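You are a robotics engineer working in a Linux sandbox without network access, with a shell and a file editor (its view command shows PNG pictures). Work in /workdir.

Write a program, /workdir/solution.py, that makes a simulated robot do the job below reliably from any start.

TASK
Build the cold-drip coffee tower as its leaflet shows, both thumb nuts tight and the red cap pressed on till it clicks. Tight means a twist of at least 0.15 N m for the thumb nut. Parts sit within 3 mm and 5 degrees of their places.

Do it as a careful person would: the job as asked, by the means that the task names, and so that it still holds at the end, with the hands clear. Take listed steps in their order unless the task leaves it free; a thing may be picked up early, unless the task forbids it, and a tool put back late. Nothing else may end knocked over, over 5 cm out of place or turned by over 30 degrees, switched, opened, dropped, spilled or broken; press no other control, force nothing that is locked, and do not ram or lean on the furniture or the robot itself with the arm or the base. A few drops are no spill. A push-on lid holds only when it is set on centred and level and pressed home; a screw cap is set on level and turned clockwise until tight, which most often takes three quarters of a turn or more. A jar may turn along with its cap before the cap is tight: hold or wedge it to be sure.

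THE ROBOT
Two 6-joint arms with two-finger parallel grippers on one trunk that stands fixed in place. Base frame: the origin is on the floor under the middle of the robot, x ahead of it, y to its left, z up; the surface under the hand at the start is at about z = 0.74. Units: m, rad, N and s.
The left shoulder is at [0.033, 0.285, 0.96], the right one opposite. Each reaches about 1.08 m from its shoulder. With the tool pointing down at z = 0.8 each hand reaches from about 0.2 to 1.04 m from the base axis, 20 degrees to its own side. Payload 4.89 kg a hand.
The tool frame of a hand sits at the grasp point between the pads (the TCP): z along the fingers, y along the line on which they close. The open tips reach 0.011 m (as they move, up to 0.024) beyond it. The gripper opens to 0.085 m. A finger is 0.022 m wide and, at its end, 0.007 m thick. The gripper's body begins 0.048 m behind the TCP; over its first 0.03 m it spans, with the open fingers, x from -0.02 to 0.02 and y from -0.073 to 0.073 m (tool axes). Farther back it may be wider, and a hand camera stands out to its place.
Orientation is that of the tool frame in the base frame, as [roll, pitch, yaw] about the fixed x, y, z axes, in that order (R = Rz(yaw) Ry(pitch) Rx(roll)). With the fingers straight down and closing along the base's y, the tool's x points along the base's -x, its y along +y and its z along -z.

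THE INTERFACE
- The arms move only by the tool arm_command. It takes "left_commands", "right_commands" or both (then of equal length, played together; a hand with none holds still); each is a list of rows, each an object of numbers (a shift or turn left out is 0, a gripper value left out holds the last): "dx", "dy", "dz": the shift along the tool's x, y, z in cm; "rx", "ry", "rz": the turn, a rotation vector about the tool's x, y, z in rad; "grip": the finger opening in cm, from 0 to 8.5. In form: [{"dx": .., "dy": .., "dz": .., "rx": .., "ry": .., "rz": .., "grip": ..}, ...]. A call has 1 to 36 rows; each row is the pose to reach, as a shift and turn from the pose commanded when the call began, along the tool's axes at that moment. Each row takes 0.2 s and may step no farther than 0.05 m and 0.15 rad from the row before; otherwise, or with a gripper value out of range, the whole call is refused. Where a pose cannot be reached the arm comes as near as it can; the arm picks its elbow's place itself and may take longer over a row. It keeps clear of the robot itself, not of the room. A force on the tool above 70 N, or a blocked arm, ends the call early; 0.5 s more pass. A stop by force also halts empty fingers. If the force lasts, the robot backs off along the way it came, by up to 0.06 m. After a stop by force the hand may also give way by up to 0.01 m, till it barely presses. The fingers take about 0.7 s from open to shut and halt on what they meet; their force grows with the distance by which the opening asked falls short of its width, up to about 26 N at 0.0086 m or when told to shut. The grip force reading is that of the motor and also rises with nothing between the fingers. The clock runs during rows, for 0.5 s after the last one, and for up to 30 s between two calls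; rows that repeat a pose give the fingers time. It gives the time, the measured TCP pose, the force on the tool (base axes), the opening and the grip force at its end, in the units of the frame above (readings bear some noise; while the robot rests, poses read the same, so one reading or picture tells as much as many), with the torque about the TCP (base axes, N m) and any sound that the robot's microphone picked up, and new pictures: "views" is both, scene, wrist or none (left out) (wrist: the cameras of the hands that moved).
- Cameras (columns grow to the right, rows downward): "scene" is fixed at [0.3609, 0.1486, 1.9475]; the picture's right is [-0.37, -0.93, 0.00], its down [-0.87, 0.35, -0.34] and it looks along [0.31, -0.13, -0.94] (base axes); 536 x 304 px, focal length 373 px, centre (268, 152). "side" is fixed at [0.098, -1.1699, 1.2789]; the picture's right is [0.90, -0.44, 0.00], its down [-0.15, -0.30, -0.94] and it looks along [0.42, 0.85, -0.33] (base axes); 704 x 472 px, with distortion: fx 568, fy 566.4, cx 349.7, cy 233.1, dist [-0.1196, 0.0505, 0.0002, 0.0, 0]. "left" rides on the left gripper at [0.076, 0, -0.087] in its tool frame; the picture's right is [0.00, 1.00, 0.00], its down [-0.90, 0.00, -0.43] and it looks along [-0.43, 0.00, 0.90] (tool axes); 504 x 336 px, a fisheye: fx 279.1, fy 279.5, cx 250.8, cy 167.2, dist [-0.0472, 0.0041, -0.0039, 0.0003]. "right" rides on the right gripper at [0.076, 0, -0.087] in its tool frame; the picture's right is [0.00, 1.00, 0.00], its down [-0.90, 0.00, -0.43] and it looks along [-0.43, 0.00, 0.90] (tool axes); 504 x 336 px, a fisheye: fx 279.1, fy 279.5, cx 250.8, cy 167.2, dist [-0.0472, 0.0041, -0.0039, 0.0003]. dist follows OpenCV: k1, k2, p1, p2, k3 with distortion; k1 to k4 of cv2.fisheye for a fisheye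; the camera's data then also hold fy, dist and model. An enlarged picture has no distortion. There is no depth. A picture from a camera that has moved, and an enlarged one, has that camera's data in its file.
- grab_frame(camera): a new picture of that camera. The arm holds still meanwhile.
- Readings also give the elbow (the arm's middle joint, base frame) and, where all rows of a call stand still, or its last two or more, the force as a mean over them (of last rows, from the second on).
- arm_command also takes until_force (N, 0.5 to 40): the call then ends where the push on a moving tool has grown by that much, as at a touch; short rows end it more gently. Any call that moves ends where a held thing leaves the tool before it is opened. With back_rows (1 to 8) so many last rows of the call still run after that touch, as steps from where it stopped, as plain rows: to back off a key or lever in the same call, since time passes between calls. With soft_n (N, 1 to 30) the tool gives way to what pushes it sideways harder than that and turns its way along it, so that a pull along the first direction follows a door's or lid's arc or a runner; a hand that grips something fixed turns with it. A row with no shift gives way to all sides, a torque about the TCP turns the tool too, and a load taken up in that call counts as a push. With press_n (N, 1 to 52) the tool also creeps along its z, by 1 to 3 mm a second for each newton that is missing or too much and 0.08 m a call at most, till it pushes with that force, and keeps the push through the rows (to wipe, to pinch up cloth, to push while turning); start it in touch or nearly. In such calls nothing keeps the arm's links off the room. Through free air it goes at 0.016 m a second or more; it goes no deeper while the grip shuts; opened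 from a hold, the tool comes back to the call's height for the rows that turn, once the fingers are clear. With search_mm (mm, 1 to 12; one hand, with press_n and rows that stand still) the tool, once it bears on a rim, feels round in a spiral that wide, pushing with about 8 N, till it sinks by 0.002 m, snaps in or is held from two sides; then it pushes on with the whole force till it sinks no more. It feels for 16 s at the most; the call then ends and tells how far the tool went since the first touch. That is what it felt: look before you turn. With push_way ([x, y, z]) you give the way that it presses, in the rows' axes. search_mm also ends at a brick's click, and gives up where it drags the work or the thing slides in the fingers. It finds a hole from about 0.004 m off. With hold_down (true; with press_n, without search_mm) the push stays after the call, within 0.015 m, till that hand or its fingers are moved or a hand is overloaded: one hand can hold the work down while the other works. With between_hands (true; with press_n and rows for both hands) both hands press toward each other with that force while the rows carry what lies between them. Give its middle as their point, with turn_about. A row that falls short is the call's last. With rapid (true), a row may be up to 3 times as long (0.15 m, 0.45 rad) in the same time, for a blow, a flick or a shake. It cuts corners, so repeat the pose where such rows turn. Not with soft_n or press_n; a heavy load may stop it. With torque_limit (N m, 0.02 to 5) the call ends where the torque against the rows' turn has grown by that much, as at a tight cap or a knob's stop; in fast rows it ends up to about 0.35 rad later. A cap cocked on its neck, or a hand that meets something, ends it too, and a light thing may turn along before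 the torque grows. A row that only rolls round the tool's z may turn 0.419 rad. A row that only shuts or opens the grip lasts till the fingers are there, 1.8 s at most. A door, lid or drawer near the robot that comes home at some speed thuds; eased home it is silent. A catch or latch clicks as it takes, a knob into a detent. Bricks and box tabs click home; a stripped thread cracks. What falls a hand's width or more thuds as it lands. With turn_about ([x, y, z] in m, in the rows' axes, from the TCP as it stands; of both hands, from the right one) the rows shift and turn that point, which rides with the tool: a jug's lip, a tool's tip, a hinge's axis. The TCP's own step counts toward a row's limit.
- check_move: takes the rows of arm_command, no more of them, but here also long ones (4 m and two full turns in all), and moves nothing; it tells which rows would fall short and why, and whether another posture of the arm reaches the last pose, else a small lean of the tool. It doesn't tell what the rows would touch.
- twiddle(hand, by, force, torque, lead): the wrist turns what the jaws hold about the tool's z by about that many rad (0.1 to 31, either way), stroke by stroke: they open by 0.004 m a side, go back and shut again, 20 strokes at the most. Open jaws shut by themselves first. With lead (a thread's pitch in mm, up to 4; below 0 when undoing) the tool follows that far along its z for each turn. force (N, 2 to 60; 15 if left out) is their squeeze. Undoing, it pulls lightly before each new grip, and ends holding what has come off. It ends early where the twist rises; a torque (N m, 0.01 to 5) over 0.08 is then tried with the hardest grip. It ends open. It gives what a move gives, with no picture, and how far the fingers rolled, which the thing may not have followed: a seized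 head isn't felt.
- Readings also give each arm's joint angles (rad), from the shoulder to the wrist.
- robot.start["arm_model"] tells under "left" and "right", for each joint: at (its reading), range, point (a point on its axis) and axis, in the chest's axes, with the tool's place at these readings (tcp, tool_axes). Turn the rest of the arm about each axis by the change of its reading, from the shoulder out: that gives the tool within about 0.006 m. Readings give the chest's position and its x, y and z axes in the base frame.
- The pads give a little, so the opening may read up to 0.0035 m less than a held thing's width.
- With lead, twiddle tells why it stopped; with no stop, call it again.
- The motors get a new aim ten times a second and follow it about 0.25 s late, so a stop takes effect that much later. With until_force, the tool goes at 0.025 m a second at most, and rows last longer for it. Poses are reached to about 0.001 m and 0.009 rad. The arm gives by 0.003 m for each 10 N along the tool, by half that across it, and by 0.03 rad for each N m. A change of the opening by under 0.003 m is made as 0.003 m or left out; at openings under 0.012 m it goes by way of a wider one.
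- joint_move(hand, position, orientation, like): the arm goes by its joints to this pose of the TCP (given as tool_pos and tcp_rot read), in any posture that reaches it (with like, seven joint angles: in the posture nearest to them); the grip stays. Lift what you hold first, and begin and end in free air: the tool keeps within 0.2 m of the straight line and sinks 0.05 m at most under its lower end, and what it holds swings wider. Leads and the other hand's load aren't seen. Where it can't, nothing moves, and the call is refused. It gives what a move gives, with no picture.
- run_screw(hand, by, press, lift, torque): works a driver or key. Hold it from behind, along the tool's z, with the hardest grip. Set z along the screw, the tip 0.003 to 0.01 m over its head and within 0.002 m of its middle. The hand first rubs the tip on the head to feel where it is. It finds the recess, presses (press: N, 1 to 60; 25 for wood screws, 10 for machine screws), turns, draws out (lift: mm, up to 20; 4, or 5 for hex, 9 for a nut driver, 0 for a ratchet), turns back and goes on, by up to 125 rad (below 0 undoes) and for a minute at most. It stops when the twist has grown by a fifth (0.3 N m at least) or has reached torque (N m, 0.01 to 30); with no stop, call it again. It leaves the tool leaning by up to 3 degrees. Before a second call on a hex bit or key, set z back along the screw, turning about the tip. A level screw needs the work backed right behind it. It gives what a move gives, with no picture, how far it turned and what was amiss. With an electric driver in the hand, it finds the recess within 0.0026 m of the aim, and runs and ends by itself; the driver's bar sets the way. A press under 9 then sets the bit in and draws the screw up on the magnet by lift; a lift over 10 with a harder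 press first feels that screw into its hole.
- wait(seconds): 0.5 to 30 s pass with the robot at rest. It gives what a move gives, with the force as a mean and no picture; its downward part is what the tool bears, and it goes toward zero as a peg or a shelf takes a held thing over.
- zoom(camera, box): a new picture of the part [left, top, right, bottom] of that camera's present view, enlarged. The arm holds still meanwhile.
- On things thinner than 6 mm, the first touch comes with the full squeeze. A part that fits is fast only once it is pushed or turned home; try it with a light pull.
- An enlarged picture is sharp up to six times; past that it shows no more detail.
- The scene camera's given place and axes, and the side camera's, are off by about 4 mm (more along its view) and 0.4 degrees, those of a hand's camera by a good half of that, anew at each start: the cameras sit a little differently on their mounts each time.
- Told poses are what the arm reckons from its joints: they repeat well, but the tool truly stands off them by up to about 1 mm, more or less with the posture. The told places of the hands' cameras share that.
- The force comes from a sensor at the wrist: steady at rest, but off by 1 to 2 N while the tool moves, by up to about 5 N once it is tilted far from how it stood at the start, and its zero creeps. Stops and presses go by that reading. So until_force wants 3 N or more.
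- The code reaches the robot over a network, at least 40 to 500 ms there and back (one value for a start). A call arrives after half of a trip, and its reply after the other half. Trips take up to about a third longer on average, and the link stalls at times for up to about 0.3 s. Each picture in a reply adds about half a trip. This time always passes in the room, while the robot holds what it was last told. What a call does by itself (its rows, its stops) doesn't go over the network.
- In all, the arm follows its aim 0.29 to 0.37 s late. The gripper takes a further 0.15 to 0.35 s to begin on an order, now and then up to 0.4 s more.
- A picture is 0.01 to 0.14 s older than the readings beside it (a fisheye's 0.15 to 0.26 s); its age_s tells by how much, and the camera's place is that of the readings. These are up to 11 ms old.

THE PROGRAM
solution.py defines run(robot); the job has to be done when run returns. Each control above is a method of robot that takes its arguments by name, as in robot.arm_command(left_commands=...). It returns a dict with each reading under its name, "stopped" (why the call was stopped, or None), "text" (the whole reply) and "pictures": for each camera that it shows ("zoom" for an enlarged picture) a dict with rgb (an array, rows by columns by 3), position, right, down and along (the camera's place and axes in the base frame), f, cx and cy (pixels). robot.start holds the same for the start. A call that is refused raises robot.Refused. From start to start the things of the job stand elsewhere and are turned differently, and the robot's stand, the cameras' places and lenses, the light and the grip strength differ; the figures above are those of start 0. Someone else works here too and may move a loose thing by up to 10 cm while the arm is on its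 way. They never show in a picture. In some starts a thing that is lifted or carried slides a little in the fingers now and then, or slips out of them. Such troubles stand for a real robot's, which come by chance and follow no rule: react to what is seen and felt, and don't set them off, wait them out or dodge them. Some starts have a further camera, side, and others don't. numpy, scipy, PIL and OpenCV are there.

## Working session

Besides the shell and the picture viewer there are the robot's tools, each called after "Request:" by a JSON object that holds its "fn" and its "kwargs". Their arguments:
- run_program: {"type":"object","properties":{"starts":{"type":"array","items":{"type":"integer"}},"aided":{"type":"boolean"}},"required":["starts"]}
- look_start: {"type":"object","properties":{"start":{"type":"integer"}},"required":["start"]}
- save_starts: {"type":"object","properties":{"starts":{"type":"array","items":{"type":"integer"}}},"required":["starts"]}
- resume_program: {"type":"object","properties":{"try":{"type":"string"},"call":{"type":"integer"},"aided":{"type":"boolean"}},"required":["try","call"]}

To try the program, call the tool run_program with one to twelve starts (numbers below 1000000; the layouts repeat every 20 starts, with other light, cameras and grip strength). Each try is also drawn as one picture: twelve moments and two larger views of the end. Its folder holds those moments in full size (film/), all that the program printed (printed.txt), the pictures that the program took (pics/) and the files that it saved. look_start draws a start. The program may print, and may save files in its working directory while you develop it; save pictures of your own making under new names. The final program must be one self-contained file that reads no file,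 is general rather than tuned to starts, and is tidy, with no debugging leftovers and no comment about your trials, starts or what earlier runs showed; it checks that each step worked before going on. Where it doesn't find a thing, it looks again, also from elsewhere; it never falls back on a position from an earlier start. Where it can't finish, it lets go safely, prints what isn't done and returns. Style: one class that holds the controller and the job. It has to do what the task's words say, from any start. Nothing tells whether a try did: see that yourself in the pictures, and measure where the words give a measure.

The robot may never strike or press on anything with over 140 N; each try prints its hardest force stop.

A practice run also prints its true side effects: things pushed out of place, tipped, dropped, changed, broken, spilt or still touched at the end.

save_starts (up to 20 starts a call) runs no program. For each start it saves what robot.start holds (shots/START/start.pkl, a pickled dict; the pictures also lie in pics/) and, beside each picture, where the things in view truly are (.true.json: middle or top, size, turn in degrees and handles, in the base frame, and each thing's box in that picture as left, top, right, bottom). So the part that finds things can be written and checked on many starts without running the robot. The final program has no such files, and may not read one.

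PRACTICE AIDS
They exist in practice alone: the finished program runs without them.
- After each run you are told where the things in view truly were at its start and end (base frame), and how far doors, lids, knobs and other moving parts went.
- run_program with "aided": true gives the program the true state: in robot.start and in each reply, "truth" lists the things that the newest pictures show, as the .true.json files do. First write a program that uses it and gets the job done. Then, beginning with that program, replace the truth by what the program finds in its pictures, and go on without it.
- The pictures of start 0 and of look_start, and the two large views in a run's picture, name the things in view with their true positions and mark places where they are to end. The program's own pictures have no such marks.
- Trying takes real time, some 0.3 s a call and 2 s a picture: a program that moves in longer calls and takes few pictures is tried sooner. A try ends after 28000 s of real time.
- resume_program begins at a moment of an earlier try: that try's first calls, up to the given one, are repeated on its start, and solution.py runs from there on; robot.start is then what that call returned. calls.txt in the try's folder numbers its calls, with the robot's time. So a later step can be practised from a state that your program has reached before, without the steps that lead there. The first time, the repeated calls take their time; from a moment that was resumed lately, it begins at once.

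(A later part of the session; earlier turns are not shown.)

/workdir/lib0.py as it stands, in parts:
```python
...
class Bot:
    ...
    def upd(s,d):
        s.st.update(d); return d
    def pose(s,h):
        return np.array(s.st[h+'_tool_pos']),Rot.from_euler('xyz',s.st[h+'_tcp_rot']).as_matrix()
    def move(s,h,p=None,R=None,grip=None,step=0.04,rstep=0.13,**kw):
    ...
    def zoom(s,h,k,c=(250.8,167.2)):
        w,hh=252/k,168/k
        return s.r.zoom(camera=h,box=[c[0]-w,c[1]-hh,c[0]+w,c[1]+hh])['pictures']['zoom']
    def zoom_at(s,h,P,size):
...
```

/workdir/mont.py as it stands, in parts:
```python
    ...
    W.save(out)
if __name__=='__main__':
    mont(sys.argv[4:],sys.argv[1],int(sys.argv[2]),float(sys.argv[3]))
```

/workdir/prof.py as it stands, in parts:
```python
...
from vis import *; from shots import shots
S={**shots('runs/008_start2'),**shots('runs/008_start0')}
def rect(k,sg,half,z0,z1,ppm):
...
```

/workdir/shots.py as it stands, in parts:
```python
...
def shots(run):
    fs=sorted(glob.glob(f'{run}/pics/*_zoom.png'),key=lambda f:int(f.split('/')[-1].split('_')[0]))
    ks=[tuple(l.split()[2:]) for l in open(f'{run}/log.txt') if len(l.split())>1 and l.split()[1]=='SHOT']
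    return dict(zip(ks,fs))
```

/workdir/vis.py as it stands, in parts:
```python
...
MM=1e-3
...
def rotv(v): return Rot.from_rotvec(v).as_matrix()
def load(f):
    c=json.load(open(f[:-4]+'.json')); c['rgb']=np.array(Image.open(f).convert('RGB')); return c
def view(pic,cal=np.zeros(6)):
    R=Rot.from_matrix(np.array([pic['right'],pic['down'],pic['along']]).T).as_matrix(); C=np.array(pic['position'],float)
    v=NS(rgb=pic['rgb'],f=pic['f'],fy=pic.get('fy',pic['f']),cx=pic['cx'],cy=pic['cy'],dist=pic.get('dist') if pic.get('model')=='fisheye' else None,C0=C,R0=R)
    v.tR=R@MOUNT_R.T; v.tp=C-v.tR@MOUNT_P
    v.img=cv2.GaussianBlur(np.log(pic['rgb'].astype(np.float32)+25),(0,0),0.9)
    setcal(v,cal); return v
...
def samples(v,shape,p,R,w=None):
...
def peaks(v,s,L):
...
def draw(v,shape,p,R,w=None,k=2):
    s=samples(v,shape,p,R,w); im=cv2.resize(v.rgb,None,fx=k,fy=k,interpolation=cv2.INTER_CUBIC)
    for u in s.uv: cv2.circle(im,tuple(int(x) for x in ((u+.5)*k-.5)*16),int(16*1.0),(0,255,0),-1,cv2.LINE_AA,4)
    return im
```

```bash
cd /workdir; cat >> vis.py <<'E'
def jac(s,p): return np.c_[s.g,np.cross(s.X-p,s.g)]
def settle(J,off,wt,A,b,sig0,gain):
    """EM: J (N,k) px per unit, off/wt (N,S) edge offsets and strengths, prior A d = b."""
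    d=np.zeros(J.shape[1]); AA=A.T@A; Ab=A.T@b
    for sig in np.r_[np.geomspace(max(sig0,0.8),0.8,9),0.8,0.8]:
        w=wt*np.exp(-0.5*((off-(J@d)[:,None])/sig)**2); m=w.sum(1)
        tgt=(w*off).sum(1)/(m+1e-9); c=m/(m+0.25)*gain
        d=np.linalg.solve((J.T*c)@J+AA,(J.T*c)@tgt+Ab)
    return d,np.minimum((wt*(abs(off-(J@d)[:,None])<1.3)).max(1)/0.4,1)
def coarse(J,off,wt,dirs,rng,cell):
    L=wt.shape[1]//2
    E=cv2.GaussianBlur(np.pad(wt,((0,0),(1,1))).astype(np.float32),(0,1),max(cell*0.6,0.7),sigmaY=0.01)
    E[:,0]=E[:,-1]=0
    B=J@dirs; st=cell/np.maximum(np.percentile(abs(B),90,axis=0),1e-9)
    grid=np.stack(np.meshgrid(*[np.arange(-int(r/s),int(r/s)+1)*s for r,s in zip(rng,st)]),-1).reshape(-1,len(st))
    idx=np.clip(np.rint(grid@B.T).astype(int)+L+1,0,2*L+2)
    sc=E[np.arange(len(E)),idx].mean(1)
    return dirs@grid[sc.argmax()]
E
cat > dims.py <<'E'
import sys,pickle
from vis import *; from shots import shots; from shapes import SH
np.set_printoptions(precision=2,suppress=True,linewidth=200)
S={**shots('runs/008_start2'),**shots('runs/008_start0')}
G=dict(collar=([0.56,0.345,.744],0.7765),spreader=([0.569,0.507,.744],0.7749),lid=([0.585,0.415,.744],0),blue=([0.68,0.397,.744],0.8408),amber=([0.778,0.385,.744],0.8259),carafe=([0.762,0.511,.744],0.8266),valve=([0.725,0.32,.744],0.8675),filter=([0.675,0.487,.744],0.8118),
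 lower=([0.79,-0.13,.744],0.8564),upper=([0.79,-0.25,.744],0.8457),nut=([0.546,-0.108,.744],0.7762),dark=([0.71,-0.215,.752],0.7709))
WID=dict(collar=.0428,spreader=.0555,blue=.056,amber=.056,carafe=.0473,valve=.008,filter=.0127,lower=.024,upper=.024,nut=.024,dark=.058)
def frame(yaw=0.,pitch=0.): return rotv([0,0,yaw])@rotv([0,-pitch,0])@np.diag([-1.,1,-1])
def obs(k):
    P,z=G[k]; P=np.array(P); sg=1 if P[1]>0 else -1; O=[]; Rz=rotv([0,0,np.pi/2*(k=='dark')]); H=max(z for pc in SH[k] for r,z in pc[4])*MM
    for t in('above','oblique'): O.append(NS(t=t,v=view(load(S[k,t])),p=P.copy(),R=Rz,w=0.075))
    if k=='lid': return O
    foot=z-P[2]; c=np.array([0.6,sg*0.14,1-H/2])
    if k!='collar': O.append(NS(t='own',v=view(load(S[k,'own'])),p=c.copy(),R=np.eye(3),w=WID[k]))
    O.append(NS(t='side',v=view(load(S[k,'side'])),p=c.copy(),R=np.eye(3),w=None))
    O.append(NS(t='under',v=view(load(S[k,'under'])),p=np.array([0.6,sg*0.14,1.0]),R=rotv([-sg*0.7,0,0]),w=None))
    return O
def posefit(sh,o,rng=0.006):
    for it,r in enumerate((rng,rng/3,rng/6)):
        s=samples(o.v,sh,o.p,o.R,o.w); ppm=o.v.f/np.linalg.norm(o.p-o.v.C); L=int(r*ppm*1.3)+3
        off,wt=peaks(o.v,s,L); J=jac(s,o.p); d0=np.zeros(6)
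        if it<2:
            dirs=np.zeros((6,2)); dirs[:3]=o.v.R[:,:2]; d0=coarse(J,off,wt,dirs,[r,r],max(1.5,L/20))
        A=np.diag([1/.002]*3+[1/.01]*3)
        d,q=settle(J,off-(J@d0)[:,None],wt,A,np.zeros(6),3,30/len(J)); d+=d0
        o.p=o.p+d[:3]; o.R=rotv(d[3:])@o.R
    o.q=q.mean()
def dimfit(sh,O,fixed):
    for it in range(4):
        names=sorted({('r',pi,r) for pi,pc in enumerate(sh) for r,z in pc[4]}|{('z',0,z) for pc in sh for r,z in pc[4]})
        n=len(names); Js=[];offs=[];wts=[];gains=[];Ks=[]
        for oi,o in enumerate(O):
            s=samples(o.v,sh,o.p,o.R,o.w); off,wt=peaks(o.v,s,10); J=np.zeros((len(off),n+6*len(O))); J[:,n+6*oi:n+6*oi+6]=jac(s,o.p)
            loc=(s.X-o.p)@o.R/MM; gl=s.g@o.R*MM
            for a,(pi,i,j) in enumerate(s.K):
                rnd,x,st,_,pr=sh[pi]; q=loc[a,:2]-[x,0]
                rad=q/np.linalg.norm(q) if rnd else np.sign(q)*(abs(q)-[st,0]>max(abs(q)-[st,0])-1e-3)
                u=0 if i==j else (loc[a,2]-pr[i][1])/(pr[j][1]-pr[i][1])
                for m,f in((i,1-u),(j,u)):
                    J[a,names.index(('r',pi,pr[m][0]))]+=f*gl[a,:2]@rad; J[a,names.index(('z',0,pr[m][1]))]+=f*gl[a,2]
            Js.append(J);offs.append(off);wts.append(wt);gains.append(np.full(len(J),60/len(J)));Ks+=[tuple(k) for k in s.K]
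        A=np.diag([100 if (nm[0],nm[2]) in fixed else 1/0.7 for nm in names]+([1/.002]*3+[1/.01]*3)*len(O))
        d,q=settle(np.vstack(Js),np.vstack(offs),np.vstack(wts),A,np.zeros(len(A)),[5,3,2,1.5][it],np.concatenate(gains))
        new={nm:(nm[2] if (nm[0],nm[2]) in fixed else round(nm[2]+float(x),2)) for nm,x in zip(names,d)}
        sh=[(a,b,c,e,[(new['r',pi,r],new['z',0,z]) for r,z in pr]) for pi,(a,b,c,e,pr) in enumerate(sh)]
        for oi,o in enumerate(O): e=d[n+6*oi:n+6*oi+6]; o.p=o.p+e[:3]; o.R=rotv(e[3:])@o.R
    Ks=np.array(Ks); sup={tuple(int(x) for x in k):round(float(q[(Ks==k).all(1)].mean()),1) for k in np.unique(Ks,axis=0) if k[1]==k[2]}
    return sh,sup
if __name__=='__main__':
  rows=[]
  for k in sys.argv[1:]:
    sh=SH[k]; O=obs(k)
    for o in O: posefit(sh,o)
    R=max(r for pc in sh for r,z in pc[4]); H=max(z for pc in sh for r,z in pc[4])
    sh,sup=dimfit(sh,O,{('r',R),('z',0),('z',H)})
    for o in O: posefit(sh,o,0.001)
    print(k,[pc[4] for pc in sh]); print('   sup',list(sup.values()),' q',[round(float(o.q),2) for o in O])
    row=[cv2.resize(draw(o.v,sh,o.p,o.R,o.w,1),(400,400),interpolation=cv2.INTER_AREA) for o in O]; rows.append(np.hstack(row+[0*row[0]]*(5-len(row))))
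  Image.fromarray(np.vstack(rows)).save('pics/m.png')
E
time python3 dims.py collar spreader lid blue amber carafe valve filter lower upper nut dark; python3 dims.py spreader amber valve >/dev/null
```

```text
collar [[(19.08, 0), (20.41, 1.43), (20.41, 7.92), (25, 7.92), (25, 19)], [(13.05, 19)]]
   sup [0.6, 0.6, 0.8, 0.7, 0.7, 0.8]  q [0.84, 0.82, 0.74, 0.44]
spreader [[(23.0, 0), (24.34, 1.38), (24.34, 6.93), (28, 6.93), (28, 20)], [(25.74, 20)]]
   sup [0.9, 0.9, 0.4, 0.9, 0.8, 0.8]  q [0.9, 0.93, 0.63, 0.69, 0.77]
lid [[(23.0, 0), (24.3, 1.3), (24.3, 7.75), (29, 7.75), (29, 16.39), (27.79, 18)], [(4.95, 18)]]
   sup [1.0, 0.9, 0.8, 0.9]  q [0.78, 0.86]
blue [[(17.02, 0), (18.98, 1.9), (18.98, 22.77), (28, 22.77), (28, 102)], [(24.97, 102)]]
   sup [0.9, 0.8, 0.3, 0.9, 0.9, 0.9]  q [0.86, 0.93, 0.89, 0.74, 0.77]
amber [[(14.39, 0), (16.49, 1.96), (16.49, 22.33), (28, 22.33), (28, 88)], [(25.01, 88)]]
   sup [0.9, 0.8, 0.9, 0.9, 1.0, 0.9]  q [0.88, 0.91, 0.92, 0.72, 0.78]
carafe [[(33, 0), (33, 49.01), (23.92, 64.67), (23.92, 80)], [(21.24, 80)]]
   sup [0.6, 0.4, 0.4, 0.4, 0.5]  q [0.62, 0.46, 0.53, 0.45, 0.51]
valve [[(3.39, 0), (5.38, 2.01), (5.38, 26.08), (11, 28.31), (11, 32.67), (3.97, 32.67), (3.97, 130.0), (4.0, 130.0)]]
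   sup [0.9, 0.7, 0.8, 0.9, 1.0, 0.7, 0.8, 0.8]  q [0.89, 0.78, 0.76, 0.72, 0.87]
filter [[(22.51, 0), (24, 1.57), (24, 4.64), (24.02, 4.7), (2.49, 4.7), (2.49, 43.71), (6.51, 43.71), (6.51, 56.32), (5.03, 58)]]
   sup [0.9, 1.0, 0.9, 0.9, 0.4, 0.9, 0.5, 0.8, 0.9]  q [0.93, 0.91, 0.82, 0.67, 0.85]
lower [[(12, 0), (12, 107.89), (6.06, 107.89), (6.06, 139.73), (4.55, 142)]]
   sup [0.9, 0.9, 1.0, 0.8, 1.0]  q [0.93, 0.95, 0.96, 0.6, 1.0]
upper [[(12, 0), (12, 101.33)], [(3.94, 101.33), (3.94, 123.0), (3.94, 123)]]
   sup [1.0, 0.9, 1.0, 0.8, 0.8]  q [0.95, 0.96, 0.83, 0.72, 0.99]
nut [[(9.06, 0), (9.06, 4.13), (12.7, 4.13), (12.7, 15.2), (12.37, 16)], [(4.81, 16)]]
   sup [0.8, 0.8, 0.8, 0.6, 0.6, 0.9]  q [0.65, 0.79, 0.75, 0.43, 0.66]
dark [[(29, 0), (29, 12)], [(17.36, 12)], [(7.2, 12)], [(7.28, 12)]]
   sup [1.0, 0.9, 0.9, 0.5, 0.5]  q [0.87, 0.93, 0.85, 0.92, 0.93]
real	0m9.741s
user	0m12.256s
sys	0m0.259s
```

View /workdir/pics/m.png

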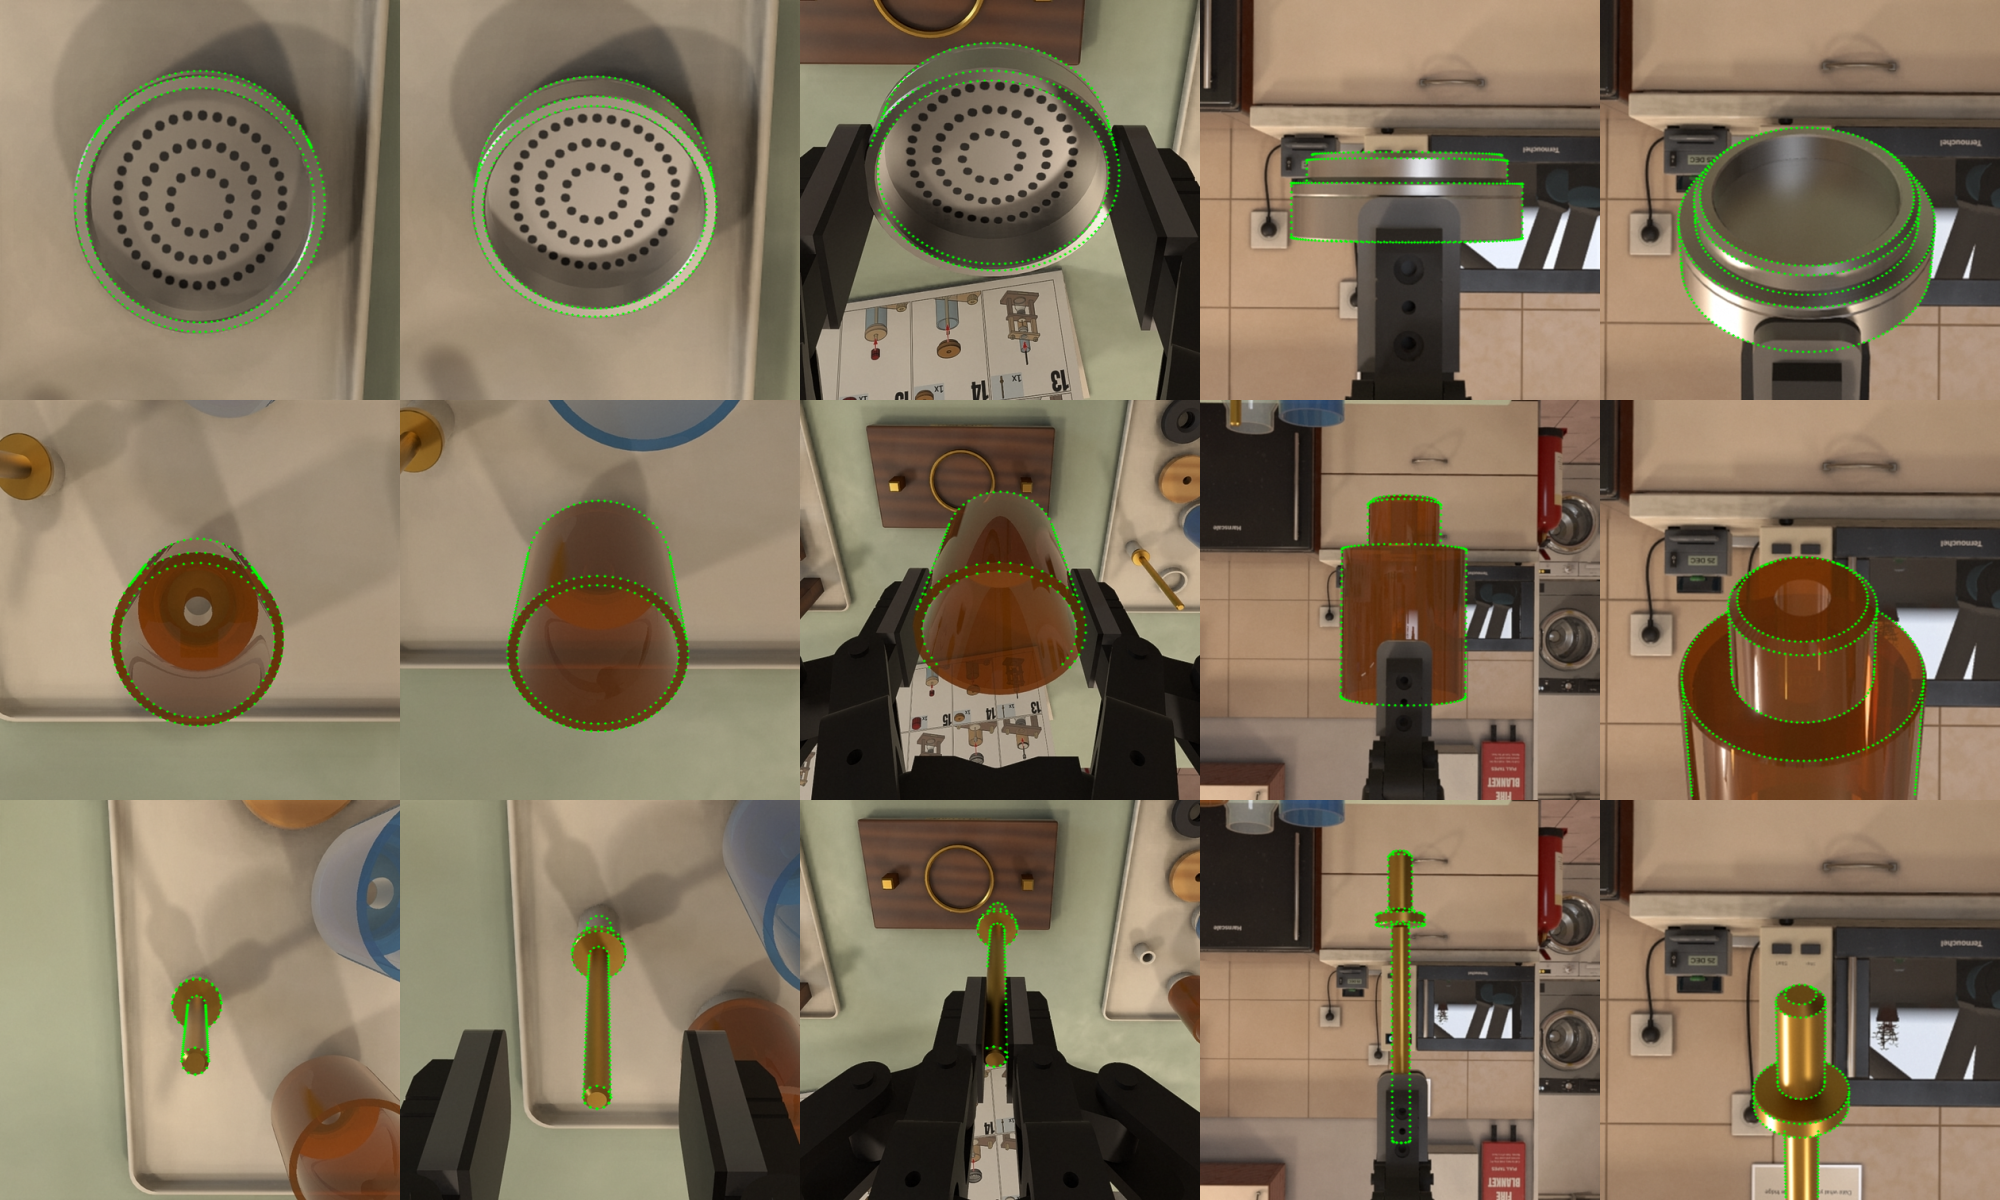

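```bash
cd /workdir
cat > shapes.py <<'E'
SH={
'collar':[(1,0,0,1,[(19,0),(20.4,1.5),(20.4,8),(25,8),(25,19)]),(1,0,0,0,[(13,19)])],
'spreader':[(1,0,0,1,[(23,0),(24.4,1.5),(24.4,7),(28,7),(28,20)]),(1,0,0,0,[(25.7,20)])],
'lid':[(1,0,0,1,[(23,0),(24.4,1.5),(24.4,7.5),(29,7.5),(29,16.5),(27.8,18)]),(1,0,0,0,[(5,18)])],
'blue':[(1,0,0,1,[(17,0),(19,2),(19,22.5),(28,22.5),(28,102)]),(1,0,0,0,[(25,102)])],
'amber':[(1,0,0,1,[(14.5,0),(16.5,2),(16.5,22.3),(28,22.3),(28,88)]),(1,0,0,0,[(25,88)])],
'carafe':[(1,0,0,0,[(33,0),(33,49),(24,64.5),(24,80)]),(1,0,0,0,[(21,80)])],
'valve':[(1,0,0,1,[(3.4,0),(5.4,2),(5.4,28),(11,28),(11,32.7),(4,32.7),(4,129),(3,130)])],
'filter':[(1,0,0,1,[(22.5,0),(24,1.5),(24,4.6),(23,5.6),(2.5,5.6),(2.5,43.7),(6.5,43.7),(6.5,56.5),(5,58)])],
'lower':[(0,0,0,1,[(12,0),(12,108),(6,108),(6,140),(4.5,142)])],
'upper':[(0,0,0,1,[(12,0),(12,101.5)]),(1,0,0,1,[(4,101.5),(4,122),(3,123)])],
'nut':[(1,0,0,1,[(9,0),(9,4),(12.7,4),(12.7,15.2),(12.3,16)]),(1,0,0,0,[(4.8,16)])],
'dark':[(0,0,63,1,[(29,0),(29,12)]),(1,0,0,0,[(17.3,12)]),(0,70,0,0,[(7.2,12)]),(0,-70,0,0,[(7.2,12)])],
'pale':[(0,0,63,1,[(29,0),(29,12)]),(1,0,0,0,[(19.8,12)]),(1,70,0,0,[(5.2,12)]),(1,-70,0,0,[(5.2,12)])],
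'cap':[(1,0,0,1,[(10,0),(10,14),(9,16)])],
'base':[(0,0,43,1,[(62,0),(62,22)]),(1,0,0,0,[(38,25)]),(1,0,0,0,[(34,25)]),(0,70,0,1,[(6,22),(6,44),(4.5,46)]),(0,-70,0,1,[(6,22),(6,44),(4.5,46)])],
}
E
cat lib0.py > solution.py; cat >> solution.py <<'E'
class Cnt:
    def __init__(s,r): s.r=r; s.n=0; s.start=r.start; s.f=open('log.txt','w')
    def __getattr__(s,k):
        def f(**kw):
            s.n+=1; return getattr(s.r,k)(**kw)
        return f
    def log(s,*a): print(s.n,*a,file=s.f,flush=True)
def run(robot):
    r=Cnt(robot); b=Bot(r); T={t['name']:np.array(t['centre']) for t in robot.start['truth']}; t0=time.time()
    def Z(h,box,*tag): r.zoom(camera=h,box=box); r.log('SHOT',h,*tag)
    for h,sg,y in(('left',1,0.40),('right',-1,-0.28)):
        for i,(P,pt) in enumerate((([0.58,y,1.15],-0.15),([0.77,y,1.08],-0.2))):
            b.move(h,P,frame(0,pt),views='wrist')
            for j,box in enumerate(([60,0,270,210],[234,0,444,210],[110,130,270,290],[234,130,394,290])): Z(h,box,'survey',i,j)
        if h=='left': P=T['tank lid']
        else: P=min((T[k] for k in('dark shelf','pale shelf') if k in T),key=lambda p:np.hypot(p[0]-.06,p[1]+.42))
        sz=0.09 if h=='left' else 0.23
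        for i,(d,yaw,pt) in enumerate((([0,0,.36],1.57,0),([0,0,.36],-1.57,0),([0,0,.18],-1.57,0),([0,0,.18],1.57,0),([0.02,0.1,.2],0,0),([-0.13,-0.08,.2],0,0.5))):
            b.move(h,P+d,frame(yaw,pt)); b.zoom_at(h,P,sz); r.log('SHOT',h,'cal',i)
        P=T['drip tower base']
        b.move(h,[min(P[0]-0.05,0.7),P[1]+sg*0.05,0.98],frame(0,0.1)); b.zoom_at(h,P,0.26); r.log('SHOT',h,'base')
        b.move(h,[0.5,sg*0.45,1.1],frame(0,0))
    if abs(robot.start['left_tool_pos'][0]-0.5249)<1e-3:
        b.move('right',[0.6,-0.15,1.1],frame(1.5708,1.127))
        for yaw in(1.5708,0):
            b.move('left',[0.6,0.14,1.0],frame(yaw,0))
            for g in (0.085,0.064,0.03,0.013) if yaw else (0.064,):
                b.move('left',grip=g); b.upd(r.wait(seconds=1)); b.zoom_at('right',[0.6,0.14,1.07],0.26); r.log('SHOT','grip',yaw,g); r.log(b.pose('left'),b.st['left_grip_width'])
                b.zoom_at('right',[0.6,0.14,1.01],0.12); r.log('SHOT','gripz',yaw,g)
    print(round(time.time()-t0))
E
```

```text
(no output)
```

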